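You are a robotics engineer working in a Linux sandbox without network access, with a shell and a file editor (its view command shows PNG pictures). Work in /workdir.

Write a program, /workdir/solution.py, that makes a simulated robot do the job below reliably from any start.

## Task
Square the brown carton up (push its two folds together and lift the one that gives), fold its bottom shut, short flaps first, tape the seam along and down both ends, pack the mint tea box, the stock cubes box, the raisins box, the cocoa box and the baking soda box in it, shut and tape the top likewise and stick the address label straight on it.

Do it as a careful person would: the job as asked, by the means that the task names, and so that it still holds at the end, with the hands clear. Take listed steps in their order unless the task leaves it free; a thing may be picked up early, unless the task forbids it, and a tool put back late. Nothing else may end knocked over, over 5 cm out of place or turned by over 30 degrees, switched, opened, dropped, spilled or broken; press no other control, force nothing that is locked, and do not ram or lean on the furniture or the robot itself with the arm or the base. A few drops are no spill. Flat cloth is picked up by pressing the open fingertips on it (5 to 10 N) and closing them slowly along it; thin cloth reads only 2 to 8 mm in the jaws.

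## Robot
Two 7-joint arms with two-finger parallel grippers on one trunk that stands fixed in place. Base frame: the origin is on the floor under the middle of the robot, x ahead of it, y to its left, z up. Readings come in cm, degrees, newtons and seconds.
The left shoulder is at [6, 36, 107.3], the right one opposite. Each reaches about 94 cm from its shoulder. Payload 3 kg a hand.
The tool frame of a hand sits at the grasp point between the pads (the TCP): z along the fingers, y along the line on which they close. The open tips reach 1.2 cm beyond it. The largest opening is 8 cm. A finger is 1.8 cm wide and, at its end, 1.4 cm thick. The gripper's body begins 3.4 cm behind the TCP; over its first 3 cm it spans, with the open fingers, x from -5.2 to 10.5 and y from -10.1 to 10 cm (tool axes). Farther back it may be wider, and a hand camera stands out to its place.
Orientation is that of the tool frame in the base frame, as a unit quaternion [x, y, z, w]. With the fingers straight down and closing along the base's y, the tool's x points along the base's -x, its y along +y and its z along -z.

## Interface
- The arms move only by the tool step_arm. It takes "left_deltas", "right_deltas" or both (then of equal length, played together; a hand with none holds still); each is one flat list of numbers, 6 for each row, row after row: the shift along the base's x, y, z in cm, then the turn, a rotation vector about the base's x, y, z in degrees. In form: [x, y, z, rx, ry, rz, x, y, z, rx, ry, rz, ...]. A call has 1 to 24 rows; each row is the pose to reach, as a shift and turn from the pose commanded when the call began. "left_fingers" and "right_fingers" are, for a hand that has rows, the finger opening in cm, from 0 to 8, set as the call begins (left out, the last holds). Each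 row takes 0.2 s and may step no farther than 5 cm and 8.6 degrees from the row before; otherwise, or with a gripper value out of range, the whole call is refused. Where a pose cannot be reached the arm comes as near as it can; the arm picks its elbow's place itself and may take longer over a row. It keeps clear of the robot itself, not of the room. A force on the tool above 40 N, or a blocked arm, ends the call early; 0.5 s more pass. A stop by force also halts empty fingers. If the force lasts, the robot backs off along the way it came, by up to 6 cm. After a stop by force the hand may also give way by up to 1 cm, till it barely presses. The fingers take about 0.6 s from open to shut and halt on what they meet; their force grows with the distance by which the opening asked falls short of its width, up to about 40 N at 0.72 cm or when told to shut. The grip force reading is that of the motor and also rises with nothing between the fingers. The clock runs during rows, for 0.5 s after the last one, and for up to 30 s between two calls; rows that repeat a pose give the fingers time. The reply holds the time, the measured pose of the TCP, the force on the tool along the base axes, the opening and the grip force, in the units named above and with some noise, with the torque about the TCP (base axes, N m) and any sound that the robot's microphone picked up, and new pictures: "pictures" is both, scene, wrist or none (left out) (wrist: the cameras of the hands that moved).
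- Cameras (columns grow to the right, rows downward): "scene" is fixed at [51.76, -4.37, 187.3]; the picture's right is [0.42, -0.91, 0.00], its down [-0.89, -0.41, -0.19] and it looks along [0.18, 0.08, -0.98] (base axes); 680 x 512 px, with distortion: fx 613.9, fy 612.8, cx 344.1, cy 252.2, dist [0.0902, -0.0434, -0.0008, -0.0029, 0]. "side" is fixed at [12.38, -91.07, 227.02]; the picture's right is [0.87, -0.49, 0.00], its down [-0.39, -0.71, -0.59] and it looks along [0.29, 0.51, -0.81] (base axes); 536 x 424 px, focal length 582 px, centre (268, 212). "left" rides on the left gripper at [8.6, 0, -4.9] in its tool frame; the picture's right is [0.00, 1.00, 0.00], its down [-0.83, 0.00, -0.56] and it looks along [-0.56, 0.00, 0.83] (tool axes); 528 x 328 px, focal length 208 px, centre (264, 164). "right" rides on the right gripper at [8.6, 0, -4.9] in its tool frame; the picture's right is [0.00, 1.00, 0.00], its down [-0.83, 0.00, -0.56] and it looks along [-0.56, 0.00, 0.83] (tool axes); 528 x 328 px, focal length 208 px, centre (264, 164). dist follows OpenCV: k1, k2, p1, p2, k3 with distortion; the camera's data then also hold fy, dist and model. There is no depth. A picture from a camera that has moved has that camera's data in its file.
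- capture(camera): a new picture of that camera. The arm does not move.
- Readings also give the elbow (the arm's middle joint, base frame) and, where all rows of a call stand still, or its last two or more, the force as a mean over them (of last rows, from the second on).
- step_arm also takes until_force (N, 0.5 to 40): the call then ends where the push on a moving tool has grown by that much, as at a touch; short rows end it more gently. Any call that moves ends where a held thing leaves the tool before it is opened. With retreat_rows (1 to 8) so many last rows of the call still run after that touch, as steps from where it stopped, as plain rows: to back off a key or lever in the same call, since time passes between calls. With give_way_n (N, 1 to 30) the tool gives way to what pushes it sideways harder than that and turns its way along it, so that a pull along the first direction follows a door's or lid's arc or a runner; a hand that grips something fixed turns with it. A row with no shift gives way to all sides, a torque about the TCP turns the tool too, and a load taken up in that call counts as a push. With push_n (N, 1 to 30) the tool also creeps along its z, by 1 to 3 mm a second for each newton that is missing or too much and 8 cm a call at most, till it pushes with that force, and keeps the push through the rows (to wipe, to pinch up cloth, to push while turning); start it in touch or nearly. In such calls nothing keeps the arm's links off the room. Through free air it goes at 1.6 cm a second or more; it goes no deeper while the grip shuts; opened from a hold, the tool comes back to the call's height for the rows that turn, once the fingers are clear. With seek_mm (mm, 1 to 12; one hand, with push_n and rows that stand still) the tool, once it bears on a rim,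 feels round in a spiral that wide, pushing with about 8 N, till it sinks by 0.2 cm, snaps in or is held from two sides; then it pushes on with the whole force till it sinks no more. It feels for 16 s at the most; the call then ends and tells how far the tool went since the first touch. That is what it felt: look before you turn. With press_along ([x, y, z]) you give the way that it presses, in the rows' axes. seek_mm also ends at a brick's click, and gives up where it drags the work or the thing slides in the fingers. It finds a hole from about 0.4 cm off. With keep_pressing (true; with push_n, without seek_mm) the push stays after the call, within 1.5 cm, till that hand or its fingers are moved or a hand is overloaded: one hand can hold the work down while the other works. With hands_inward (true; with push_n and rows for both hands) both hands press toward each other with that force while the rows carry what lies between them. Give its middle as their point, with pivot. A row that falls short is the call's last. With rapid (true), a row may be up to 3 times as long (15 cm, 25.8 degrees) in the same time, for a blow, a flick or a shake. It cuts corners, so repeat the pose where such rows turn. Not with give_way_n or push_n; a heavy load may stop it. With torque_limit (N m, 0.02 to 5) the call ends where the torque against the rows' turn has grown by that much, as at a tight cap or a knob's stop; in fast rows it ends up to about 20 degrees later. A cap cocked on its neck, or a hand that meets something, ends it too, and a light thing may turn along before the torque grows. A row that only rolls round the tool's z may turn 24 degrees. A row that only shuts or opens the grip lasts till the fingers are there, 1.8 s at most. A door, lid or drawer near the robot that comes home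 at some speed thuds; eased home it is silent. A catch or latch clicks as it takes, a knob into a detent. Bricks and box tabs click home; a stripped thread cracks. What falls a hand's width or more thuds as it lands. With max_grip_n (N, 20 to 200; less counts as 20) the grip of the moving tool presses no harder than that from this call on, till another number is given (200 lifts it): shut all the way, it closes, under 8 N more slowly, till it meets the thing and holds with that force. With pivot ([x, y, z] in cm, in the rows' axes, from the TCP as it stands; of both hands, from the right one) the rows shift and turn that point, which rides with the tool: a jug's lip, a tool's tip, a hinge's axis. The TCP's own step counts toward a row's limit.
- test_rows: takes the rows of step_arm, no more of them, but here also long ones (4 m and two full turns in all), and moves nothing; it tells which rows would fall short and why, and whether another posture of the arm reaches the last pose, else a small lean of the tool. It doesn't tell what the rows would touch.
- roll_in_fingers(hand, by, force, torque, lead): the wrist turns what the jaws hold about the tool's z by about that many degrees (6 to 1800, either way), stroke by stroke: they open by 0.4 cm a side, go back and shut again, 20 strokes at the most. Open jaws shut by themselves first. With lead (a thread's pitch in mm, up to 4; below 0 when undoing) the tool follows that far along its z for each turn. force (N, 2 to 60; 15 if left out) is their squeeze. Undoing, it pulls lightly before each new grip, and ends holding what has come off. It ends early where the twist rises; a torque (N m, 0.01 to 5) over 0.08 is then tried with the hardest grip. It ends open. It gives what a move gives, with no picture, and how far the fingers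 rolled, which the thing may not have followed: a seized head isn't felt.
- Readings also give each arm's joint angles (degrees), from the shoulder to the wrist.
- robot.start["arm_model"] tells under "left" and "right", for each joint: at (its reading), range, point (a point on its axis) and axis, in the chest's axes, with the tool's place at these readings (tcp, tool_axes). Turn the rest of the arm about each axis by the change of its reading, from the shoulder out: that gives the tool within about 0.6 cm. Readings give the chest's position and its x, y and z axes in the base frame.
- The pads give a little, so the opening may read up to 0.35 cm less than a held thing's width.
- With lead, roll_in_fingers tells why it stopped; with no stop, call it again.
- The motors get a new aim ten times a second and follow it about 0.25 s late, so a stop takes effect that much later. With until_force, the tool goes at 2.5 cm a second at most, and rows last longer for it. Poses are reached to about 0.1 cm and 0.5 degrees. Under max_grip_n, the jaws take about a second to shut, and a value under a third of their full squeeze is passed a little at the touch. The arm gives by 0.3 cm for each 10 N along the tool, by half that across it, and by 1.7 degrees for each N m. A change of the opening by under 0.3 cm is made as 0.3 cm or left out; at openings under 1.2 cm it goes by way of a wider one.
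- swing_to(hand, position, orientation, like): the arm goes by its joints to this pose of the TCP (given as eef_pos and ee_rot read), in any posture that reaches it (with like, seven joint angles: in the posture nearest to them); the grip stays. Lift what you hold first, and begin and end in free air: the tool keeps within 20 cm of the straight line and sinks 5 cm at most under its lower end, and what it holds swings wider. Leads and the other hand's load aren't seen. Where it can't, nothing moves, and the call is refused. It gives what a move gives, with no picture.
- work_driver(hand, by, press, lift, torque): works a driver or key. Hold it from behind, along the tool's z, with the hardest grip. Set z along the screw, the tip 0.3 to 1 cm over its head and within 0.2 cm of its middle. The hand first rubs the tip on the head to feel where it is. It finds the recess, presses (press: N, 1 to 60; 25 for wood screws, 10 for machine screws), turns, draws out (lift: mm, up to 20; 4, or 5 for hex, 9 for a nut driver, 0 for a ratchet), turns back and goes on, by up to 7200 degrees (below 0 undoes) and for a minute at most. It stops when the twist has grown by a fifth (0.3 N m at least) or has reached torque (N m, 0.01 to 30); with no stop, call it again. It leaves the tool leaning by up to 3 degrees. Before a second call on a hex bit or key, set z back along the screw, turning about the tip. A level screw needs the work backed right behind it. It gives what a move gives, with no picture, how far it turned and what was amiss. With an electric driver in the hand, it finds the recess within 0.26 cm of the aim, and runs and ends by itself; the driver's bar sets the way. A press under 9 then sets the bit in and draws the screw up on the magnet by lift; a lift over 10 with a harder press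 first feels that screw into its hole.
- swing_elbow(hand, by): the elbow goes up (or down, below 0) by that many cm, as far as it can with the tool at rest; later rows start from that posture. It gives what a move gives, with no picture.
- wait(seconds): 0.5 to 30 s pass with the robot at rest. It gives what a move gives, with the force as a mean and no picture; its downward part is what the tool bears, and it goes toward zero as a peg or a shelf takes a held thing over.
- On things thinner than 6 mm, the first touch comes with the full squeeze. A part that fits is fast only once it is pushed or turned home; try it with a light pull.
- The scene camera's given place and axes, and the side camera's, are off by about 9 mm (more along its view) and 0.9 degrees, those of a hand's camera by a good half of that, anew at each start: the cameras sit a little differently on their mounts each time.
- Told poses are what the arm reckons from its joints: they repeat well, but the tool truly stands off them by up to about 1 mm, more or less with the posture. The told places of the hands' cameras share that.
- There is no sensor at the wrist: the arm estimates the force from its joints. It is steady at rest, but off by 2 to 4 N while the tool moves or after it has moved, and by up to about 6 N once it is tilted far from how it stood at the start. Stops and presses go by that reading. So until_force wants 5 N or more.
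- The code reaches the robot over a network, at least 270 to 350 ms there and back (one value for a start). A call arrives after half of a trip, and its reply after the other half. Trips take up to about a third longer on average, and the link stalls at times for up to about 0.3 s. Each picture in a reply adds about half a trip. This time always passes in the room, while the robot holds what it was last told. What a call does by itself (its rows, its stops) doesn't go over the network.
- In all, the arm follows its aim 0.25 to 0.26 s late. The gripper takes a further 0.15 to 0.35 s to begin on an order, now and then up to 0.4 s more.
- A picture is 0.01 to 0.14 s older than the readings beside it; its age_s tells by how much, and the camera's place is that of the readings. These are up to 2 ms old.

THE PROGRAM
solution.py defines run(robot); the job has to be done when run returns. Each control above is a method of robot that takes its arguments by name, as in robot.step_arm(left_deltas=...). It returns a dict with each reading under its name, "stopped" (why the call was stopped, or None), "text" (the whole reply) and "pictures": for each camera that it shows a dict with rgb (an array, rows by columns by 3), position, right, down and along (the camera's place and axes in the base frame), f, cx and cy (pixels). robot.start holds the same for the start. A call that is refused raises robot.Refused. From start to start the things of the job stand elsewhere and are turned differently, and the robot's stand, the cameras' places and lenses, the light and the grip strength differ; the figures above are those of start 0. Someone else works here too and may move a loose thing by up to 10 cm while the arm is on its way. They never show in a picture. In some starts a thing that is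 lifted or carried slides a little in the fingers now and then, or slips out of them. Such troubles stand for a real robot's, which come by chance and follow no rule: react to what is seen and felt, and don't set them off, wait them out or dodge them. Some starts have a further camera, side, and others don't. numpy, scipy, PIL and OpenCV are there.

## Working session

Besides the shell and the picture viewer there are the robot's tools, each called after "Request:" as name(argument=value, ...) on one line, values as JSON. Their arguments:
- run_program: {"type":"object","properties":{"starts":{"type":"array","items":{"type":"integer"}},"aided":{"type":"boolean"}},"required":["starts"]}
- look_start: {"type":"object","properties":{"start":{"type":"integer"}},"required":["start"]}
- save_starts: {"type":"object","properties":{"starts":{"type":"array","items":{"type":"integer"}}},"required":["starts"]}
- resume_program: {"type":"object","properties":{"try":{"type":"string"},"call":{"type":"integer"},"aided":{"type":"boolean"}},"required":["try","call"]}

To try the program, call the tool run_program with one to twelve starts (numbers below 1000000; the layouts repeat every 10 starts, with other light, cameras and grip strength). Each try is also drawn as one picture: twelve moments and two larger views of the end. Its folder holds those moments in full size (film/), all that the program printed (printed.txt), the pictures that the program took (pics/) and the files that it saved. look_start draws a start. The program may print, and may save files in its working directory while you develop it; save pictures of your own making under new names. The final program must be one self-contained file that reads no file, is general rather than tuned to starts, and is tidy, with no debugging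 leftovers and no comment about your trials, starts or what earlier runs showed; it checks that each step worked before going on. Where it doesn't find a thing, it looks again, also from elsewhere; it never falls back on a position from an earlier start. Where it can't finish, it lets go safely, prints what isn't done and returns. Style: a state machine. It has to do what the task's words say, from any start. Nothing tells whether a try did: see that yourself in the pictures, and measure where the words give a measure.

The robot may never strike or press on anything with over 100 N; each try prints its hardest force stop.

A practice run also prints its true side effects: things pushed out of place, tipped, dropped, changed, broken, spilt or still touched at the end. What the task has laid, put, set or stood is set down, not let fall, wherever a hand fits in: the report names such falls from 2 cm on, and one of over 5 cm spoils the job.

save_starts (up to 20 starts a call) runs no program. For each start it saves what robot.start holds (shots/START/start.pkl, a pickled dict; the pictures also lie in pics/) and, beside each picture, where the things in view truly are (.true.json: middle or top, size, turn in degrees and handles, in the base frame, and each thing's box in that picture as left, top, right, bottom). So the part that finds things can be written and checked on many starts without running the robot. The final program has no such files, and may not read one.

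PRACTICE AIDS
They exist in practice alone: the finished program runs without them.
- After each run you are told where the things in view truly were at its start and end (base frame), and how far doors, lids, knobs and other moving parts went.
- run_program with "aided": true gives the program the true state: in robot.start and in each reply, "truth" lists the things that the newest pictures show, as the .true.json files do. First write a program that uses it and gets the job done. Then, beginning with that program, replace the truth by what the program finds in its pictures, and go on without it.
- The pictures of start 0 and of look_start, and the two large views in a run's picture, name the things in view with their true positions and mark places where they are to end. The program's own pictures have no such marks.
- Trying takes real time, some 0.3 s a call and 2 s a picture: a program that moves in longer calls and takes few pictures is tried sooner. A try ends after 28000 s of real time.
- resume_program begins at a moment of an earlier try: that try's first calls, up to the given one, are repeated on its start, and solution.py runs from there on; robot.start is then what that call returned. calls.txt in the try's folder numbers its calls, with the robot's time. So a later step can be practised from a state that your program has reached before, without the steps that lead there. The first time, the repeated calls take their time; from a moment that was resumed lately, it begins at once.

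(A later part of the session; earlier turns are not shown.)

```bash
cd /workdir; wc -l src/*; ls dev; cat dev/build.py
```

```text
  100 src/a_head.py
  163 src/b_shapes.py
  243 src/c_arms.py
  259 src/d_vision.py
 1005 src/e_job.py
 1770 total
base.py
boxviews.pkl
build.py
cam.py
devlib.py
e1.py
e10.py
e11.py
e12.py
e13.py
e14.py
e15.py
e16.py
e17.py
e18.py
e19.py
e2.py
e20.py
e21.py
e22.py
e23.py
e3.py
e30.py
e31.py
e32.py
e33.py
e34.py
e4.py
e40.py
e41.py
e5.py
e6.py
e7.py
e8.py
e9.py
ed.py
fg.sh
fitcam.py
g1.py
g2.py
gunviews.pkl
hook.py
kin.py
lay.py
lens.pkl
lg.sh
mk.sh
mont.py
off.py
p.py
p1.py
p10.py
p11.py
p12.py
p13.py
p14.py
p15.py
p2.py
p3.py
p4.py
p5.py
p6.py
p7.py
p8.py
p9.py
sc.py
sh.py
st.sh
t.py
t10.py
t11.py
t12.py
t13.py
t14.py
t15.py
t16.py
t17.py
t18.py
t19.py
t2.py
t20.py
t21.py
t22.py
t23.py
t24.py
t25.py
t26.py
t27.py
t28.py
t29.py
t3.py
t30.py
t31.py
t32.py
t4.py
t5.py
t6.py
t7.py
t8.py
t9.py
tp.py
tq.py
tr.py
tt.py
vo.py
#!/usr/bin/env python3
"""build.py [final] | [resume=run:call] [stop=a,b] [start=name] [patch=code] [quiet]"""
import sys,glob,re,base64,zlib,py_compile
src=''.join(open(f).read() for f in sorted(glob.glob('/workdir/src/[a-z]_*.py')))
o=dict(a.split('=',1) if '=' in a else (a,1) for a in sys.argv[1:])
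if o.get('patch','').startswith('@'): o['patch']=open(o['patch'][1:]).read()
if 'final' not in o:
    states=re.findall(r'    def (\w+)\(self\):',src[src.index('    # States'):src.index('    # The machine')])
    res=''
    if 'resume' in o:
        run,call=o['resume'].split(':')
        f=sorted(glob.glob(f'/workdir/runs/{run}*/state_{int(call):03d}_*.pkl') if call.isdigit() else glob.glob(f'/workdir/runs/{run}*/state_*_{call}.pkl'))[-1]
        print(f); res=base64.b64encode(zlib.compress(open(f,'rb').read())).decode()
    import pickle; src+=f"\nMODEL={pickle.load(open('/workdir/shots/1/start.pkl','rb'))['arm_model']!r}"
    src+=f"\nSTATES_={states!r}\nRESUME={res!r}\nSTOP={o.get('stop','').split(',')!r}\nSTART={o.get('start')!r}\nPATCH={o.get('patch','')!r}\nVERBOSE={'quiet' not in o}\n"+open('/workdir/dev/hook.py').read()
open('/workdir/solution.py','w').write(src); py_compile.compile('/workdir/solution.py',doraise=True)
```

```bash
cd /workdir; sed -n 1,420p src/e_job.py
```

```text
# ----------------------------------------------------------------------------------------------------------- the job

STEPS = ("square the carton up", "fold its bottom shut", "tape its bottom", "pack the boxes", "fold its top shut",
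         "tape its top", "stick the label on")
TRIES, VISITS = 5, 30
SEAM = -12
LABEL_PLACE = pose((0, 3.4, TOP))
GUN_GRASP, GUN_OPENING = pose((5.6, 0, -0.9), DOWN), 4.2
PRESS, TAIL = 0.35, 4.9
HOLDS = {"near": (turn(Y, -15) @ DOWN, -9, 0), "beside": (turn(X, -45) @ axes(-Z, Y), 6, 5),
         "middle": (turn(X, -35) @ axes(-Z, Y), 4, 0)}
BACK_OF_TABLE = block((96, 110), (-60, 60), (TABLE, TABLE + 25))
PACK_LEAN = 26
HOVER = 8
END = LONG / 2 + CARD
STACKS = {"mint tea": 1, "stock cubes": -1, "raisins": -1, "cocoa": 1, "baking soda": -1}
PINCH_PITCH, LAY_PITCH = 30, 42
SPREAD_OPEN = (-52, -22, -52, -22)
PARKED = {hand: pose((36, 34 * side, 106), DOWN) for hand, side in SIDES.items()}
PARKED_POSTURE = [0, -46, 0, 161, 0, 66, 0]
TAPING_POSTURE = {"right": [2, 44, 19, 70, 92, 54, 63]}
HOLDING_POSTURE = [14, 28, 0, 108, 77, 54, -135]
LABEL_POSTURE = [0, 5, 0, 155, 0, -20, -90]


@dataclasses.dataclass
class Held:
    """A thing in a hand: the hand's pose in the thing's frame, the width gripped and the opening that frees it."""
    thing: Thing
    grasp: np.ndarray
    width: float
    opening: float


def inward_of(flap):
    return turn(Z, 90 * flap) @ Y


def leaning(flap, lean, camera):
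    """Fingers down with the camera to this side, and the wrist leant out over a flap's hinge."""
    return turn(np.cross(inward_of(flap), Z), lean) @ axes(-Z, camera)


def flap_contact(flap, angle, reach, face=1):
    """A point on a flap's outer (1) or inner (-1) face and the normal there, in the carton's frame."""
    inward = inward_of(flap)
    hinge = -inward * (WIDE, LONG)[flap % 2] / 2 + Z * (LONG_HINGE, SHORT_HINGE)[flap % 2]
    outside = Z * sin(angle) - inward * cos(angle)
    return hinge + reach * (inward * sin(angle) + Z * cos(angle)) + outside * CARD * (face > 0), face * outside


def level_slope(corner):
    """The slope of the lower long wall at which both folds of a half-opened carton are equally high."""
    return np.degrees(np.arctan2(WIDE * sin(corner), LONG + WIDE * cos(corner)))


def on_folds(corner, slope, squeeze, slide=0.0, sink=0.0, lean=(0, 0)):
    """Both hands on the folds of a carton that is being opened, in the frame of the flat carton on the table."""
    low = np.array([0, (WIDE - LONG) / 2 + slide, CARD - sink])
    out = Y * (0.3 * sin(corner / 2) - squeeze)
    left = low + LONG * np.array([0, cos(slope), sin(slope)]) + out
    right = low + WIDE * np.array([0, -cos(corner - slope), sin(corner - slope)]) - out
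    upright = {"left": axes(-Z, Y), "right": turn(Z, -70) @ DOWN}
    tilt = {"left": turn(X, -lean[0]), "right": turn(X, lean[1])}
    return {"left": pose(left + tilt["left"] @ [0, 0.9, 1.0], tilt["left"] @ upright["left"]),
            "right": pose(right + tilt["right"] @ [0, -1.32, 0.5], tilt["right"] @ upright["right"])}


def gun_grasp(slid):
    return pose((-slid[0], 0, slid[1])) @ GUN_GRASP @ pose(R=turn(Y, slid[2]))


def gun_at(corner, x, height, tilt):
    """The tape gun with its roller along the end walls and over the seam, this high above the top; tilt 0 is straight down."""
    R = turn(Z, corner - 90) @ axes(-Y, sin(tilt) * X - cos(tilt) * Z)
    return pose(np.array([x, 0, TOP + height]) - R @ ROLLER, R)


def on_butt(angle, camera):
    """The hand that lets the gun down by its butt, this far from upright, in the frame of the lying gun."""
    out, up = 1.15 * BUTT_TO_NOSE * (1 - sin(angle)), BUTT_TO_NOSE * cos(angle) + TABLE - GUN_HEIGHT
    return pose(BUTT + [out, 0, up], turn(Y, -45 * cos(angle)) @ axes(-Z, camera))


def on_long_walls(turned, squeeze, lift):
    """Both hands on the long walls of a carton that is being turned over, in the frame of its place on the table."""
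    height = np.interp(turned, [0, 180], [BOTTOM_UP - 1.6, UPRIGHT + 1.6]) - TABLE + lift
    hands = {}
    for hand, side in SIDES.items():
        R = turn(Y, turned) @ axes(-side * Y, -Z) @ turn(Y, np.interp(turned, [0, 180], [36, -30]))
        hands[hand] = tip_on(R, np.array([0, side * (WIDE / 2 + CARD - squeeze), height]), side * Y)
    return hands


def on_label(past, height, pitch=LAY_PITCH):
    """The hand with its fingertips this far past the label's near end and this high above it, in the label's frame."""
    R = turn(Y, -pitch) @ axes(-Z, -Y)
    return pose(np.array([past - LABEL_LONG / 2, 0, height]) - TIP * R[:, 2], R)


def ways_of(frame, stances):
    return {hand: [frame @ stance[hand] for stance in stances] for hand in stances[0]}


def goals_of(frame, stance):
    return {hand: frame @ T for hand, T in stance.items()}


class Job:
    """Each state is a method that does one step, checks it and returns the next state."""

    def __init__(self, robot):
        self.arms = Arms(robot)
        self.lenses = {camera: np.zeros(7) for camera in ("scene",) + HANDS}
        self.carton = Carton([70, 4, 0, 2, 0, 0, 0, 0])
        self.gun, self.label = Gun([66, -25, 0]), Label([66, -38, 0])
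        self.boxes = [Box(name, [72, 30, 0]) for name in BOXES]
        self.packed, self.held, self.steps = [], {}, list(STEPS)
        self.edge = self.left_limit = self.spot = self.gun_home = self.interrupted = None
        self.taped = False

    # Looking

    def view(self, camera):
        picture = self.arms.robot.capture(camera=camera)["pictures"][camera]
        return View(picture, self.lenses[camera], self.arms.solids(forearms=camera == "scene"))

    def things(self):
        return [self.carton, self.gun, self.label] + self.boxes

    def obstacles(self, *but):
        return [solid for thing in self.things() if thing not in but for solid in thing.solids()]

    def floor(self):
        """A height at which a hand passes over everything."""
        return np.vstack(self.obstacles())[:, 2].max() + 2.5

    def travel(self, goals, like=None, **options):
        """Takes hands to their goals over everything, but a load as low as the things on its way allow."""
        for hand in self.held if list(self.held) == list(goals) else ():
            others = self.obstacles(self.held[hand].thing)
            for floor in np.arange(TABLE + 2.5, self.floor(), 3):
                way = self.arms.route(hand, goals[hand], floor, (like or {}).get(hand))
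                if way and self.arms.clears(hand, way[:-1], others) and self.arms.apart({hand: way}):
                    if self.arms.follow({hand: way}, **options):
                        return
                    break
        self.arms.travel(goals, self.floor(), like=like, **options)

    def park(self, *hands):
        """Takes hands out of the way, and their arms back to an easy posture if they have drifted from it."""
        self.travel({hand: PARKED[hand] for hand in hands or HANDS})
        for hand in hands or HANDS:
            if hand not in self.held and np.abs(self.arms.read(hand, "joint angles") - PARKED_POSTURE).max() > 22:
                self.arms.swing(hand, PARKED[hand], PARKED_POSTURE)

    def views_from(self, target, stations):
        """The views of hands that look at the target from these azimuths (each to its own side), elevations and distances."""
        goals = {}
        for hand, (azimuth, elevation, away) in stations.items():
            tries = (view_pose(target, SIDES[hand] * min(azimuth + by, 170), elevation - by / 4, away + by / 5) for by in range(0, 120, 10))
            T = next((T for T in tries if self.arms.reaches(hand, T)), None)
            if T is not None:
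                goals[hand] = self.arms.raised(hand, T, self.floor())
        if goals:
            self.travel(goals)
        return [self.view(hand) for hand in goals]

    def look_for(self, thing, views, hands, radius=14):
        """Finds a thing in these views, or else from above and from other sides."""
        taken = self.carton.solids() + self.gun.solids() if thing in self.boxes else [BACK_OF_TABLE]
        if locate(thing, views, radius, taken):
            return
        self.park()
        views = [self.view("scene")]
        for station, hand in itertools.product(((160, 55, 34), (110, 45, 34)), hands):
            if locate(thing, views, 28, taken):
                return
            views = self.views_from(thing.pose()[:3, 3], {hand: station}) + views
            self.park(hand)
        expect(locate(thing, views, 28, taken), f"the {thing.name} is not to be seen")

    def look_at_carton(self, corner=3.0, flaps=(6, 6, 6, 6)):
        """Measures the carton from both sides; corner and flaps say how far those angles may be from the expected."""
        self.carton.spread[3:] = corner, *flaps
        middle = self.carton.pose()[:3, 3]
        views = self.views_from(middle, {hand: (120 + side * self.carton.numbers[2], 42, 36) for hand, side in SIDES.items()})
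        views.insert(0, self.view("scene"))
        self.look_for(self.carton, views, HANDS)
        return views

    def approach_carton(self, stance, **options):
        """Takes the hands to a stance at the carton and makes sure from there that the carton has stayed in its place."""
        self.travel(stance(), **options)
        if not self.carton_in_place():
            self.look_at_carton()
            self.travel(stance(), **options)

    def carton_in_place(self):
        return fit(self.carton.shape, self.carton.numbers, self.carton.spread / 20, [self.view("scene")], reaches=(3, 3))[1] > LIKELY

    def take_carton(self):
        """Presses both hands on the standing carton's long walls; returns how far on_long_walls has turned for that."""
        turned = 180 * (self.carton.height == UPRIGHT)
        like = dict.fromkeys(HANDS, HOLDING_POSTURE + turned * np.eye(7)[6])
        self.park()
        self.approach_carton(lambda: goals_of(self.flat_frame(), on_long_walls(turned, -3, 0.1)), opening=8, like=like)
        for hand in HANDS:
            self.arms.lift_elbow(hand)
        self.arms.move(goals_of(self.flat_frame(), on_long_walls(turned, -0.3, 0)), step=1, hold=2)
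        self.arms.move(goals_of(self.flat_frame(), on_long_walls(turned, 0.4, 0)), step=0.4, hold=3)
        return turned

    def bring_carton_back(self):
        """Slides the standing carton back to its spot if it has left it."""
        if np.max(np.divide(gap(self.flat_frame(), self.flat_frame(self.spot)), (2.5, 7))) > 1:
            turned = self.take_carton()
            self.arms.move(ways_of(np.eye(4), [goals_of(blend(self.flat_frame(), self.flat_frame(self.spot), share), on_long_walls(turned, 0.4, 0.1))
                                               for share in np.linspace(0, 1, 6)]), step=1, degrees=2, hold=2)
            self.carton.numbers[:3] = self.spot
            self.arms.move(goals_of(self.flat_frame(), on_long_walls(turned, -4, 0.1)), step=1.5)
            self.look_at_carton()

    def flat_frame(self, numbers=None):
        return level(*(self.carton.numbers if numbers is None else numbers)[:3], TABLE)

    # Holding

    def take(self, hand, thing, width, opening, force=HARDEST):
        """Shuts the fingers on a thing of this width."""
        self.held[hand] = Held(thing, None, width, opening)
        self.note_grasp(hand, np.linalg.inv(thing.pose()) @ self.arms.aim[hand])
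        self.arms.grip(hand, 0, force)
        expect(self.holds(hand), f"the {thing.name} is not in the fingers")

    def note_grasp(self, hand, grasp):
        thing, self.held[hand].grasp = self.held[hand].thing, grasp
        self.arms.load[hand] = [apply(np.linalg.inv(thing.pose() @ grasp), solid) for solid in thing.solids()]

    def holds(self, hand):
        return abs(self.arms.read(hand, "opening") - self.held[hand].width) < min(0.6, self.held[hand].width - 0.08)

    def let_go(self, hand):
        self.arms.load[hand] = []
        self.arms.grip(hand, self.held.pop(hand).opening)

    def set_down(self, hand, T):
        """Carries what the hand holds to this pose of the hand, lowers it until it stands, lets go and draws back."""
        self.travel({hand: shifted(T, Z * 3)}, step=3.5, degrees=7)
        expect(self.holds(hand), f"the {self.held[hand].thing.name} has left the fingers")
        self.arms.touch(hand, shifted(T, -Z * 1.5), step=0.2, force=7)
        self.let_go(hand)
        self.arms.move({hand: self.arms.aim[hand] @ pose(-Z * 5)}, step=2)

    def has_room(self, hand, opening, obstacles, *way):
        """Whether the arm reaches these poses, and it and the hand are clear of the table and the obstacles on the way."""
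        rooms = [solid for leg in zip(way, way[1:]) for solid in hand_at(opening, *leg)]
        return (np.vstack(rooms)[:, 2].min() > TABLE + 0.4 and self.arms.reaches(hand, *way)
                and clearance(rooms + [self.arms.forearm(hand, T) for T in way], obstacles) > 0.5)

    def presses_on(self, hand, point, opening, obstacles):
        """The poses in which the fingertips can press on a point from above."""
        for lean, side in itertools.product((0, 15, 28, 40, 50), (0, 22, -22, 45, -45, 68, -68, 90)):
            T = tip_on(turn(Z, side) @ turn(Y, -lean) @ DOWN, point, Z, opening)
            if self.has_room(hand, opening, obstacles, T, shifted(T, Z * 15)):
                yield T

    def drag(self, hand, T, motions):
        """Presses the fingertips on a thing and takes it through these motions over the table."""
        expect(self.arms.touch(hand, shifted(T, -Z * 2), step=0.4, force=6), "the fingers meet nothing")
        T, press = self.arms.aim[hand], dict(push_n=13, press_along=[0, 0, -1], keep_pressing=True)
        self.arms.move({hand: T}, hold=4, **press)
        self.arms.move({hand: [motion @ T for motion in motions]}, step=1, degrees=4, **press)
        self.arms.shift([hand], Z * 6, step=2)
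        self.arms.aim[hand] = self.arms.at(hand)

    # Boxes

    def grasps(self, box, packing):
        """Poses of the left hand round a box, in its frame, with their openings.

        For packing it is taken high up and off its middle, so that the hand fits into the carton with it.
        """
        back, depth = (5.4 - box.size[0] / 2, 1.0) if packing else (0, min(1.8, box.size[2] - 1.3))
        for lean in (PACK_LEAN,) if packing else (0, 15, 28, 40, 50, -15):
            for quarter in (0, 2) if packing else range(4):
                R = turn(Z, 90 * quarter) @ turn(Y, -lean) @ axes(-Z, X)
                tips = turn(Z, 90 * quarter) @ [-back, 0, box.size[2] / 2 - depth]
                yield pose(tips - TIP * R[:, 2], R), min(box.size[1 - quarter % 2] + 2, 8)

    def can_take(self, T, opening, obstacles):
        return self.has_room("left", opening, obstacles, T, shifted(T, Z * 22))

    def usable_grasps(self, box, packing, obstacles, numbers=None):
        return (grasp for grasp in self.grasps(box, packing) if self.can_take(box.pose(numbers) @ grasp[0], grasp[1], obstacles))

    def hover(self, box, grasp, opening):
        """Takes the left hand over a box and looks at it from there; returns whether it stands where it was thought to."""
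        before = box.pose()
        self.travel({"left": shifted(before @ grasp, Z * HOVER)}, opening=opening)
        self.look_for(box, [self.view("left")], ["left"])
        return np.max(np.divide(gap(before, box.pose()), (1.5, 10))) < 1 and gap(self.arms.aim["left"], before @ grasp)[0] < HOVER + 1

    def pick(self, box, grasp, opening):
        """Takes a box, unless it turns out to stand elsewhere."""
        if not self.hover(box, grasp, opening):
            return False
        T = box.pose() @ grasp
        self.arms.move({"left": [shifted(T, Z * 5), shifted(T, Z * 3)]}, step=2)
        expect(not self.arms.touch("left", T, step=0.6, force=10), f"the fingers do not get round the {box.name} box")
        self.take("left", box, np.abs(grasp[:3, 1]) @ box.size, opening)
        self.arms.shift(["left"], Z * 5, step=2)
        return True

    def drag_box(self, box):
        """Drags a box that the fingers do not get round to the nearest place where they do."""
        others = self.obstacles(box)
        presses = list(self.presses_on("left", apply(box.pose(), Z * box.size[2] / 2), 0, others))
        for far, way in itertools.product((4, 7, 10, 14), range(0, 360, 30)):
            by = far * np.array([cos(way), sin(way), 0])
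            numbers = box.numbers + by
            swept = np.vstack(box.solids(box.numbers + by / 4) + box.solids(numbers))
            if self.on_table(numbers) and clearance([swept], others) > 0.5 and any(self.usable_grasps(box, False, others, numbers)):
                for T in presses:
                    if self.has_room("left", 0, others, T, shifted(T, by)):
                        if self.hover(box, np.linalg.inv(box.pose()) @ T, 0):
                            self.drag("left", T, [pose(by)])
                            box.numbers = numbers
                        return
        raise Trouble(f"the {box.name} box cannot be reached")

    def on_table(self, place):
        return self.edge + 5 < place[0] < 94 and place[1] < self.left_limit + 1

    def move_aside(self, box, keep_out):
        """Sets a box down clear of the solids to keep out of, and where the hand can take it for packing."""
        others, opened = self.obstacles(box), self.opened_carton().solids()
        later = self.obstacles(box, self.carton) + opened
        places = [np.array([x, y, 0]) for x in np.arange(self.edge + 6, 86, 2.0) for y in np.arange(self.left_limit, self.spot[1] + 18, -2.0)]
        places.sort(key=lambda place: np.hypot(*(place - box.numbers)[:2]) - 2 * min(place[1] - self.spot[1], 28))
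        grasps = list(self.usable_grasps(box, False, others))
        if not grasps:
            return self.drag_box(box)
        for room, place, yaw in itertools.product((3, 1), places, (0, 180, 45, -135, -45, 135, 90, -90)):
            numbers = place + [0, 0, yaw]
            if clearance(box.solids(numbers), others + keep_out) > room and any(self.usable_grasps(box, True, later, numbers)):
                for grasp, opening in grasps:
                    if self.can_take(box.pose(numbers) @ grasp, opening, others):
                        if self.pick(box, grasp, opening):
                            self.set_down("left", box.pose(numbers) @ grasp)
                            box.numbers = numbers
                        return
        raise Trouble(f"there is no room for the {box.name} box")

    # The tape gun

    def look_at_gun(self):
        """Takes the right hand over the gun's handle and measures the gun from there."""
        for _ in range(3):
            before = self.gun.pose()
            self.travel({"right": before @ shifted(GUN_GRASP, Z * 12)}, opening=GUN_OPENING)
            view = self.view("right")
            self.look_for(self.gun, [view], ["right"])
            if gap(before, self.gun.pose())[0] < 1.5 and gap(self.arms.aim["right"], before @ GUN_GRASP)[0] < 13:
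                return
        raise Trouble("the tape gun does not stay in its place")

    def free_place(self, numbers, *way):
        """The nearest place for the gun at which the hand has room for a way, given in the gun's frame."""
        others = self.obstacles(self.gun)
        for by in sorted((np.array([x, y, 0]) for x in np.arange(-9, 9.5) for y in np.arange(-9, 9.5)), key=np.linalg.norm):
            gun = Gun(numbers + by)
            if (not by.any() or clearance(gun.solids(), others) > 0.8) and self.has_room(
                    "right", GUN_OPENING, others, *(gun.pose() @ T for T in way or (GUN_GRASP, shifted(GUN_GRASP, Z * HOVER)))):
                return gun.numbers
        raise Trouble("there is no room for the hand at the tape gun")

    def grip_gun(self, grasp, width=2.2, opening=GUN_OPENING, force=HARDEST):
        T = self.gun.pose() @ grasp
        self.arms.move({"right": T @ pose(-Z * 4.5)}, step=2.5)
        expect(not self.arms.touch("right", T, step=0.6, force=10), "the fingers do not get round the gun")
        self.take("right", self.gun, width, opening, force)

    def follow_gun(self):
        """Measures how the gun lies in the fingers, and notes that if it has slid; returns whether the grip is still good."""
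        def shape(slid):
            return placed(self.arms.at("right") @ level(0, *slid[3:], 0) @ np.linalg.inv(gun_grasp(slid)), self.gun.parts())

        view, slid, support = self.view("right"), None, -1
        view.masked = hand_at(2.2, self.arms.at("right"))
        for guess in itertools.product((0, 3, 6), (0, 2.5), (0, -15, 15, 35), (0,), (0, 5, -5)):
            if support < 0.75:
                fitted = fit(shape, guess, [2, 1, 8, 0.3, 3], [view], reaches=(20, 14, 14, 9, 9, 6, 4, 3, 3))
                slid, support = max((slid, support), fitted, key=lambda pair: pair[1])
        expect(self.holds("right") and support > LIKELY, "the gun has left the fingers")
        before, now = (apply(np.linalg.inv(grasp), ROLLER) for grasp in (self.held["right"].grasp, gun_grasp(slid)))
        if np.linalg.norm(now - before) > 0.8:
            self.note_grasp("right", gun_grasp(slid))
        return np.all(np.abs(slid[:3]) < (2, 1, 15))

    def slide_gun(self, numbers):
        """Slides the gun over the table by the top of its handle, where the hand's body passes over the feeder."""
        grasp = shifted(GUN_GRASP, Z * 2.4)
        self.grip_gun(grasp)
        self.arms.move({"right": self.gun.pose(numbers) @ grasp}, step=0.6, degrees=3)
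        self.let_go("right")
        self.gun.numbers = numbers.copy()
        self.arms.shift(["right"], Z * 5, step=2)

    def gun_pose(self, *place):
        return self.carton.pose() @ gun_at(self.carton.numbers[3], *place) @ self.held["right"].grasp

    def roll(self, *places, **options):
        self.arms.move({"right": [self.gun_pose(*place) for place in places]}, **options)

    def hold_carton(self, *places, **options):
        """Takes the left fingertips through places that are each given as a hold, a height above it and a way aside."""
        self.arms.move({"left": [self.holding(*place) for place in places]}, **options)
```

```bash
cd /workdir; sed -n 420,720p src/e_job.py
```

```text
    def holding(self, hold, height, aside=0):
        R, x, y = HOLDS[hold]
        return self.carton.pose() @ tip_on(R, np.array([x, y + aside, TOP + height]), Z, 4)

    def follow_carton(self):
        """Notes how far the holding hand has pushed the carton."""
        shut, views = np.r_[self.carton.numbers[:4], [90] * 4], [self.view("left"), self.view("scene")]
        numbers, support = fit(self.carton.shape, shut, [0.5, 1, 3, *[0.1] * 5], views)
        if support > LIKELY:
            self.carton.numbers[:3] = numbers[:3]

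    # The fallen gun

    def fallen_grasp(self, across, centre, out, opening, way_up):
        """A grasp from above that closes across this axis of the gun, this far out from a centre; or None."""
        others, down = self.obstacles(self.gun) + [BACK_OF_TABLE], -self.gun.pose()[2, :3]
        for lean, side in itertools.product((0, 15, -15, 30, -30, 45, -45), (1, -1)):
            along = turn(across, lean) @ unit(down - (down @ across) * across)
            grasp = pose(centre - out * along, axes(along, side * np.cross(across, along)))
            T = self.gun.pose() @ grasp
            if (clearance(hand_at(opening, T), self.gun.solids()) > 0.3
                    and self.has_room("right", opening, others, T @ pose(-Z * HOVER), T, *(shifted(T, by) for by in way_up))):
                self.travel({"right": T @ pose(-Z * HOVER)}, opening=opening)
                return grasp
        return None

    def tip_gun(self):
        """Takes the gun that stands on edge by its roll and sets it down leaning toward its plate; returns whether it could."""
        grasp = self.fallen_grasp(Z, ROLL, 3.8, 8, [Z * 10])
        if grasp is None:
            return False
        others, (x, y, _) = self.obstacles(self.gun) + [BACK_OF_TABLE], apply(Gun(self.gun_home).pose(), ROLL)
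        for yaw, ahead, aside in itertools.product((0, -20, 20, -45, 45, -90, 90, 180), (-6, 0, -12), (-3, 0, -6, 3)):
            flat = level(x + ahead, y + aside, yaw, GUN_HEIGHT) @ pose(-ROLL)
            R = turn(np.cross(Z, (flat @ grasp)[:3, 2]), 50) @ flat[:3, :3]
            T = pose([x + ahead, y + aside, TABLE - ((self.gun.corners - ROLL) @ R[2]).min()], R) @ pose(-ROLL) @ grasp
            if clearance([apply(flat, self.gun.corners)], others) > 1 and self.has_room("right", 8, others, T @ pose(-Z * 5), T, shifted(T, Z * 10)):
                self.grip_gun(grasp, 4.9, 8)
                self.set_down("right", T)
                self.gun.numbers[:3] = *flat[:2, 3], yaw
                return True
        return False

    def hang_gun(self):
        """Lifts the gun by its butt until it hangs, and lets it down in its place; returns whether it could."""
        toward_nose = self.gun.pose()[:3, 0] * [1, 1, 0] * (self.gun.pose()[0, 0] < 0)
        up = TABLE + BUTT_TO_NOSE + 3 - apply(self.gun.pose(), BUTT)[2]
        way_up = [Z * up * share + toward_nose * ahead for share, ahead in ((0.5, 3), (0.8, 11), (1, 22))]
        grasp = self.fallen_grasp(Y, BUTT, 0.5, 5, way_up)
        if grasp is None:
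            return False
        camera = -np.sign(grasp[1, 1]) * X
        way_down = [on_butt(angle, camera) for angle in np.linspace(15, 84, 10)]
        home = Gun(self.free_place(self.gun_home, *way_down[::3]))
        self.grip_gun(grasp, 2.2, 5, LIGHTEST)
        self.arms.move({"right": [shifted(self.arms.aim["right"], by) for by in way_up]}, step=1.5)
        self.arms.load["right"] = [block((-4, 4), (-6, 6), (0, BUTT_TO_NOSE - 2))]
        self.travel({"right": home.pose() @ pose((0, 0, BUTT_TO_NOSE + 1), axes(-Z, camera))}, step=2, degrees=6)
        self.arms.move({"right": [home.pose() @ T for T in [shifted(way_down[0], Z * 4)] + way_down]}, step=1.5, degrees=5, hold=2)
        self.let_go("right")
        self.arms.shift(["right"], Z * 6, step=2)
        self.gun.numbers[:3] = home.numbers
        return True

    def drag_gun(self):
        """Drags the gun by its top toward the front of its place, and turns it lengthwise as far as there is room."""
        def clear(motion):
            return clearance([apply(motion, solid) for solid in self.gun.solids()], others) > 0

        others, top = self.obstacles(self.gun) + [BACK_OF_TABLE], apply(self.gun.pose(), (12, 1.4, 0))
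        top[2] = apply(self.gun.pose(), self.gun.corners[:60])[:, 2].max()
        goal, askew = np.array([self.edge + 11, self.gun_home[1], top[2]]), wrap(yaw_of(self.gun.pose()), 180)
        turns = [-askew, 180 * np.sign(askew) - askew]
        drags = [(by, yaw) for by in itertools.product(range(-24, 13, 4), range(-24, 13, 4), [0])
                 for yaw in (*turns, *np.divide(turns, 2), 0) if abs(yaw) < 125 and np.hypot(np.linalg.norm(by), yaw / 5) > 5]
        drags.sort(key=lambda drag: np.linalg.norm(top + drag[0] - goal) + abs(wrap(askew + drag[1], 180)) / 5)
        points = [(top, 4), (top - 2 * X - Y, 4), (top - 4 * X - 2 * Y, 0), (apply(self.gun.pose(), -2 * X) + Z * 1.6, 0)]
        choices = ([(hand, T) for hand in HANDS[::-1] for T in self.presses_on(hand, *point, others)] for point in points)
        presses, (_, opening) = next(filter(lambda pair: pair[0], zip(choices, points)), ([], points[0]))
        for by, yaw in drags[:150]:
            motions = [pose(top + share * np.array(by), turn(Z, share * yaw)) @ pose(-top) for share in np.linspace(0.1, 1, 10)]
            for hand, T in presses if all(map(clear, motions)) else ():
                way = [motion @ T for motion in motions[::3]]
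                if self.has_room(hand, opening, others, T, *way) and self.arms.kinematics[hand].follow(way, self.arms.kinematics[hand].posture(T)) is not None:
                    self.park()
                    self.travel({hand: shifted(T, Z * HOVER)}, opening=opening, like={hand: self.arms.kinematics[hand].posture(T)})
                    self.gun.numbers[:3] = *(motions[-1] @ self.gun.pose())[:2, 3], self.gun.numbers[2] + yaw
                    return self.drag(hand, T, motions)
        raise Trouble("the tape gun cannot be reached")

    # The flat carton

    def opened_carton(self):
        return Carton([*self.spot, 90, *SPREAD_OPEN], UPRIGHT)

    def opening_room(self, numbers):
        """The room that the flat carton takes up on its way to this place, and the hands at its folds there."""
        frame, slab = self.flat_frame(numbers), centred(HIGH + 2 * FLAP, LONG + WIDE, 1.5) + Z * 0.75
        room = [np.vstack([apply(self.flat_frame(), slab), apply(frame, slab)])]
        for stance in (on_folds(2, 0, -1.2), on_folds(98, 0.5, 0, slide=-11, lean=(38, 8))):
            room += hand_at(4, frame @ stance["left"]) + hand_at(0, frame @ stance["right"])
        return room

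    def opening_place(self):
        """The place for the flat carton that needs the least moving about."""
        here = self.carton.numbers[:3]
        fixed = self.gun.solids() + self.label.solids()
        places = [here] + [np.array([x, y, 0]) for x in np.arange(self.spot[0], 72, 2.0) for y in np.arange(-6, 20, 2.0)]
        margin = min(1, clearance(self.opening_room(here)[:1], fixed) - 0.2)
        best, least = None, np.inf
        for place in sorted(places, key=lambda place: np.hypot(*(place - here)[:2])):
            moved = place is not here
            cost = np.hypot(*(place - here)[:2]) + abs(place[2]) / 2 + 4 * moved
            if cost < least and abs(place[2]) < 10 and place[1] > -7:
                room = self.opening_room(place)
                if clearance(room[1:], fixed) > 0.6 + 0.6 * moved and clearance(room[:1], fixed) >= margin:
                    cost += 12 * sum(clearance(box.solids(), room) < 1 for box in self.boxes)
                    best, least = (place, cost) if cost < least else (best, least)
        expect(best is not None, "there is no room to open the carton")
        return best

    # States

    def survey(self):
        """Finds the flat carton, sets the cameras right by it, and finds everything else."""
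        for lens in self.lenses.values():
            lens[:] = 0
        self.arms.travel(PARKED, 100, opening=8)
        views = [self.view("scene")]
        places = search(views[0], self.carton.shape, self.carton.numbers, 25, self.carton.turns)
        if places:
            self.carton.numbers = places[0][0]
        middle = self.carton.pose()[:3, 3]
        near, beside, above = (165, 50, 36), (100, 36, 40), (135, 68, 30)
        for stations in ((near, beside), (beside, near), (beside, above), (above, beside)):
            views += self.views_from(middle, dict(zip(HANDS, stations)))
        if not places:
            self.look_for(self.carton, views[::-1], HANDS, radius=25)
        for reaches in ((20, 20, 14, 14, 9, 9, 6), (4, 3, 3)):
            for hand in HANDS:
                centre_on_fingers([view for view in views if view.lens is self.lenses[hand]])
            self.carton.numbers, support = fit(self.carton.shape, self.carton.numbers, self.carton.spread, views, self.lenses, reaches)
        expect(support > SURE, "the views of the flat carton do not agree")
        for thing in self.things()[1:]:
            self.look_for(thing, views[:1], ["left" if thing in self.boxes else "right"], radius=27)
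        self.edge = front_edge(views[0], self.things())
        self.left_limit = max(box.numbers[1] for box in self.boxes)
        aside = max(self.gun.numbers[1] + 22, -1)
        self.spot = np.array([max(63 - aside / 2, self.edge + 9.5), aside, SEAM])
        return self.make_room

    def make_room(self):
        """Moves the boxes aside that stand in the carton's way, or that the open carton would hide."""
        for _ in range(2 * len(self.boxes)):
            work = apply(level(*self.spot, TABLE), block((-16, 20), (-13, 14), (0, 20)))
            keep_out = self.opening_room(self.opening_place()) + [work]
            hidden = self.opened_carton().solids()
            in_the_way = [box for box in self.boxes if clearance(box.solids(), keep_out) < 1 or not any(self.usable_grasps(box, False, hidden))]
            if not in_the_way:
                return self.slide_flat
            self.move_aside(max(in_the_way, key=lambda box: any(self.usable_grasps(box, False, self.obstacles(box)))), keep_out)
        raise Trouble("boxes are still in the way")

    def slide_flat(self):
        """Slides the flat carton to where both hands get at its folds."""
        place = self.opening_place()
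        if np.array_equal(place, self.carton.numbers[:3]):
            return self.square_up

        def stance(numbers, height):
            return goals_of(self.flat_frame(numbers), {hand: pose((-2, 11.5 * side, height + 2.2 - 0.1 * side), axes(-Z, side * Y))
                                                       for hand, side in SIDES.items()})

        self.approach_carton(lambda: stance(self.carton.numbers, 8), opening=0)
        start = self.carton.numbers[:3]
        self.arms.move(stance(start, 1.4), step=2)
        self.arms.move(stance(start, 0), step=0.5, hold=2)
        self.arms.move(ways_of(np.eye(4), [stance(start + share * (place - start), 0) for share in (0.25, 0.5, 0.75, 1)]), step=1, degrees=2)
        self.arms.shift(HANDS, Z * 6)
        self.carton.numbers[:3] = place
        self.look_at_carton(corner=0.1, flaps=(0.1,) * 4)
        return self.make_room

    def square_up(self):
        """Pushes the folds together, lifts the left one, bends the carton past square and lays it on a long wall."""
        self.approach_carton(lambda: goals_of(shifted(self.flat_frame(), Z * 8), on_folds(2, 0, -1.2)), opening={"left": 4, "right": 0})
        frame = self.flat_frame()

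        def opened(corner):
            return on_folds(corner, max(13, level_slope(corner)), squeeze=np.interp(corner, [15, 40], [0.6, 0.1]),
                            slide=np.interp(corner, [40, 125], [0, -11]), sink=np.interp(corner, [20, 50], [0, 0.8]),
                            lean=(np.interp(corner, [50, 125], [0, 38]), np.interp(corner, [50, 125], [0, 18])))

        def laid(share):
            corner = 102 - 4 * share
            hands = on_folds(corner, level_slope(corner) * (1 - share) + 0.5 * share, 0.2, -11, 0.8 * (1 - share), (38, 18 - 10 * share))
            return {"left": shifted(hands["left"], Z * max(2.3 - hands["left"][2, 3], 0)), "right": shifted(hands["right"], -Z * 0.8 * share)}

        gently = dict(step=1.2, degrees=4)
        self.arms.move(goals_of(shifted(frame, Z * 1.2), on_folds(2, 0, -1.2)), step=2.5)
        self.arms.move(goals_of(shifted(frame, Z * 0.1), on_folds(2, 0, -1.2)), step=0.3)
        self.arms.move(goals_of(frame, on_folds(2, 0, 0.6)), hold=2, **gently)
        self.arms.move(ways_of(frame, [on_folds(2 + slope, slope, 0.6) for slope in (0.5, 1, 2, 3, 5, 7, 9, 11, 13)]), **gently)
        self.arms.move(ways_of(frame, [opened(corner) for corner in range(18, 133, 3)]), **gently)
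        self.arms.wait(12)
        self.arms.move(ways_of(frame, [opened(132) | on_folds(corner, level_slope(corner), 0.2, -11, 0.8, (38, 18)) for corner in range(126, 101, -6)]
                               + [laid(share) for share in np.linspace(0, 1, 12)[1:]]), hold=2, **gently)
        self.arms.shift(["right"], frame[:3, :3] @ [0, -4, 1], step=1.5)
        self.arms.shift(["left"], frame[:3, :3] @ [0, 2, 4], step=1.5)
        self.carton.numbers[:4] = *apply(frame, [0, -3.5, 0])[:2], self.carton.numbers[2], 90
        self.look_at_carton(corner=12)
        expect(abs(self.carton.numbers[3] - 90) < 15, "the carton is not square")
        return self.stand_up

    def stand_up(self):
        """Takes the lying carton by a flap and stands it on its place, bottom up."""
        def grasp():
            x, y, _ = WIDE / 2 * np.array([cos(self.carton.numbers[3]), sin(self.carton.numbers[3]), 0])
            return pose((x, y + CARD / 2, 10.3), axes(-Z, X))

        self.park("left")
        self.approach_carton(lambda: {"right": self.carton.pose() @ shifted(grasp(), Z * 6)}, opening=3.5)
        lying, held = self.carton.pose(), grasp()
        self.arms.move({"right": lying @ held}, step=2)
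        self.take("right", self.carton, CARD, 3.5)

        def at(x, y, height, pitch, yaw):
            return pose((x, y, height), turn(Z, yaw) @ turn(Y, pitch) @ LYING) @ held

        x, y, _ = self.spot
        near = min(x, 62)
        self.arms.shift(["right"], Z * 6, step=1.5)
        self.arms.move({"right": [at(near, y, 89, 0, 0), at(near, y, 90.5, 30, 0), at(near, y, 90.5, 60, 0), at(near, y, 89, 90, 0)]}, step=2, degrees=6)
        self.arms.move({"right": [at(near + share * (x - near), y, 88.5, 90, share * (SEAM - 90)) for share in (0.25, 0.5, 0.75, 1)]}, degrees=6)
        self.arms.move({"right": at(x, y, BOTTOM_UP - 0.05, 90, SEAM - 90)}, step=0.5, hold=2)
        self.let_go("right")
        self.arms.shift(["right"], Z * 6)
        self.carton = Carton([*self.spot, self.carton.numbers[3], 0, 0, 0, 0], BOTTOM_UP)
        self.look_at_carton(corner=6)
        self.done("square the carton up")
        return self.fold_short_flaps

    def fold_short_flaps(self):
        """Bends both short flaps well past level and holds them there, so that they stay about level."""
        def stance(angle, back=0.0):
            hands = {}
            for hand, flap in (("right", 1), ("left", 3)):
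                point, normal = flap_contact(flap, angle, np.interp(angle, [-10, 0, 45, 90, 135], [6.8, 6.2, 5.0, 3.8, 3.9]))
                leans = (leaning(flap, lean, turn(Z, 12) @ Y * SIDES[hand]) for lean in range(15, -41, -5))
                hands[hand] = self.arms.first_reached(hand, (
                    self.carton.pose() @ tip_on(R, point + back * normal, normal, 8, np.sign(R[:, 1] @ inward_of(flap))) for R in leans))
            return hands

        def hover():
            return {hand: shifted(T, Z * 5) for hand, T in stance(first, 2).items()}

        first = min(self.carton.numbers[5], self.carton.numbers[7], 0)
        self.approach_carton(hover, opening=8)
        self.arms.move(stance(first, 2), step=2.5)
        self.arms.move(ways_of(np.eye(4), [stance(angle) for angle in [*np.arange(first, 152, 10), 156, 163]]), step=1.5, degrees=5)
        self.arms.wait(8)
        bent = all(gap(self.arms.at(hand), self.arms.aim[hand])[0] < 1 for hand in HANDS)
        self.carton.numbers[[5, 7]] = 95
        self.arms.move(ways_of(np.eye(4), [stance(angle) for angle in range(150, 79, -10)] + [hover()]), step=2, degrees=5)
        expect(bent, "a short flap is not bent far enough")
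        self.look_at_carton()
        return self.fold_long_flaps

    def fold_long_flaps(self):
        """Folds both long flaps shut and holds them there, so that they stay more than half shut."""
        def stance(angle, back=0.0):
            hands = {}
            for hand, flap in (("right", 0), ("left", 2)):
                point, normal = flap_contact(flap, angle, 4.5)
                hands[hand] = self.carton.pose() @ tip_on(leaning(flap, 35, -inward_of(flap)), point + back * normal, normal, 6)
            return hands

        first = min(self.carton.numbers[4], self.carton.numbers[6], 0)
        self.approach_carton(lambda: {hand: shifted(T, Z * 7) for hand, T in stance(first, 3.6).items()}, opening=6)
        self.arms.move(stance(first, 3.6), step=2.5)
        self.arms.move(ways_of(np.eye(4), [stance(angle) for angle in np.linspace(first, 70, 8)]), step=0.5, until_force=14)
        self.arms.move(ways_of(np.eye(4), [stance(angle) for angle in (80, 90, 95)]), step=1.5, hold=2)
        self.arms.wait(5)
        self.arms.move({hand: shifted(self.arms.aim[hand], self.carton.pose()[:3, :3] @ [0, 5 * side, 9]) for hand, side in SIDES.items()}, step=2)
        self.carton.numbers[[4, 6]] = 52
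        self.look_at_carton(flaps=(15, 0.1, 15, 0.1))
        expect(min(self.carton.numbers[[4, 6]]) > 40, "the long flaps stand too far open")
        self.done("fold its top shut" if self.carton.height == UPRIGHT else "fold its bottom shut")
        return self.take_gun

    def find_gun(self):
        """Finds the gun wherever and however it has come to lie, and works it back to its place, plate down."""
        self.park()
        self.gun, views = FallenGun([*self.gun.numbers[:2], wrap(self.gun.numbers[2]), 0, 0, 0]), [self.view("scene")]
        for station in ((170, 62, 36), (100, 48, 36)):
            views += self.views_from(np.array([80, self.spot[1] - 14, TABLE]), {"right": station})
        self.look_for(self.carton, views, HANDS)
        for view in views:
            view.masked += self.carton.solids()
        self.look_for(self.gun, views, ["right"], radius=38)
```

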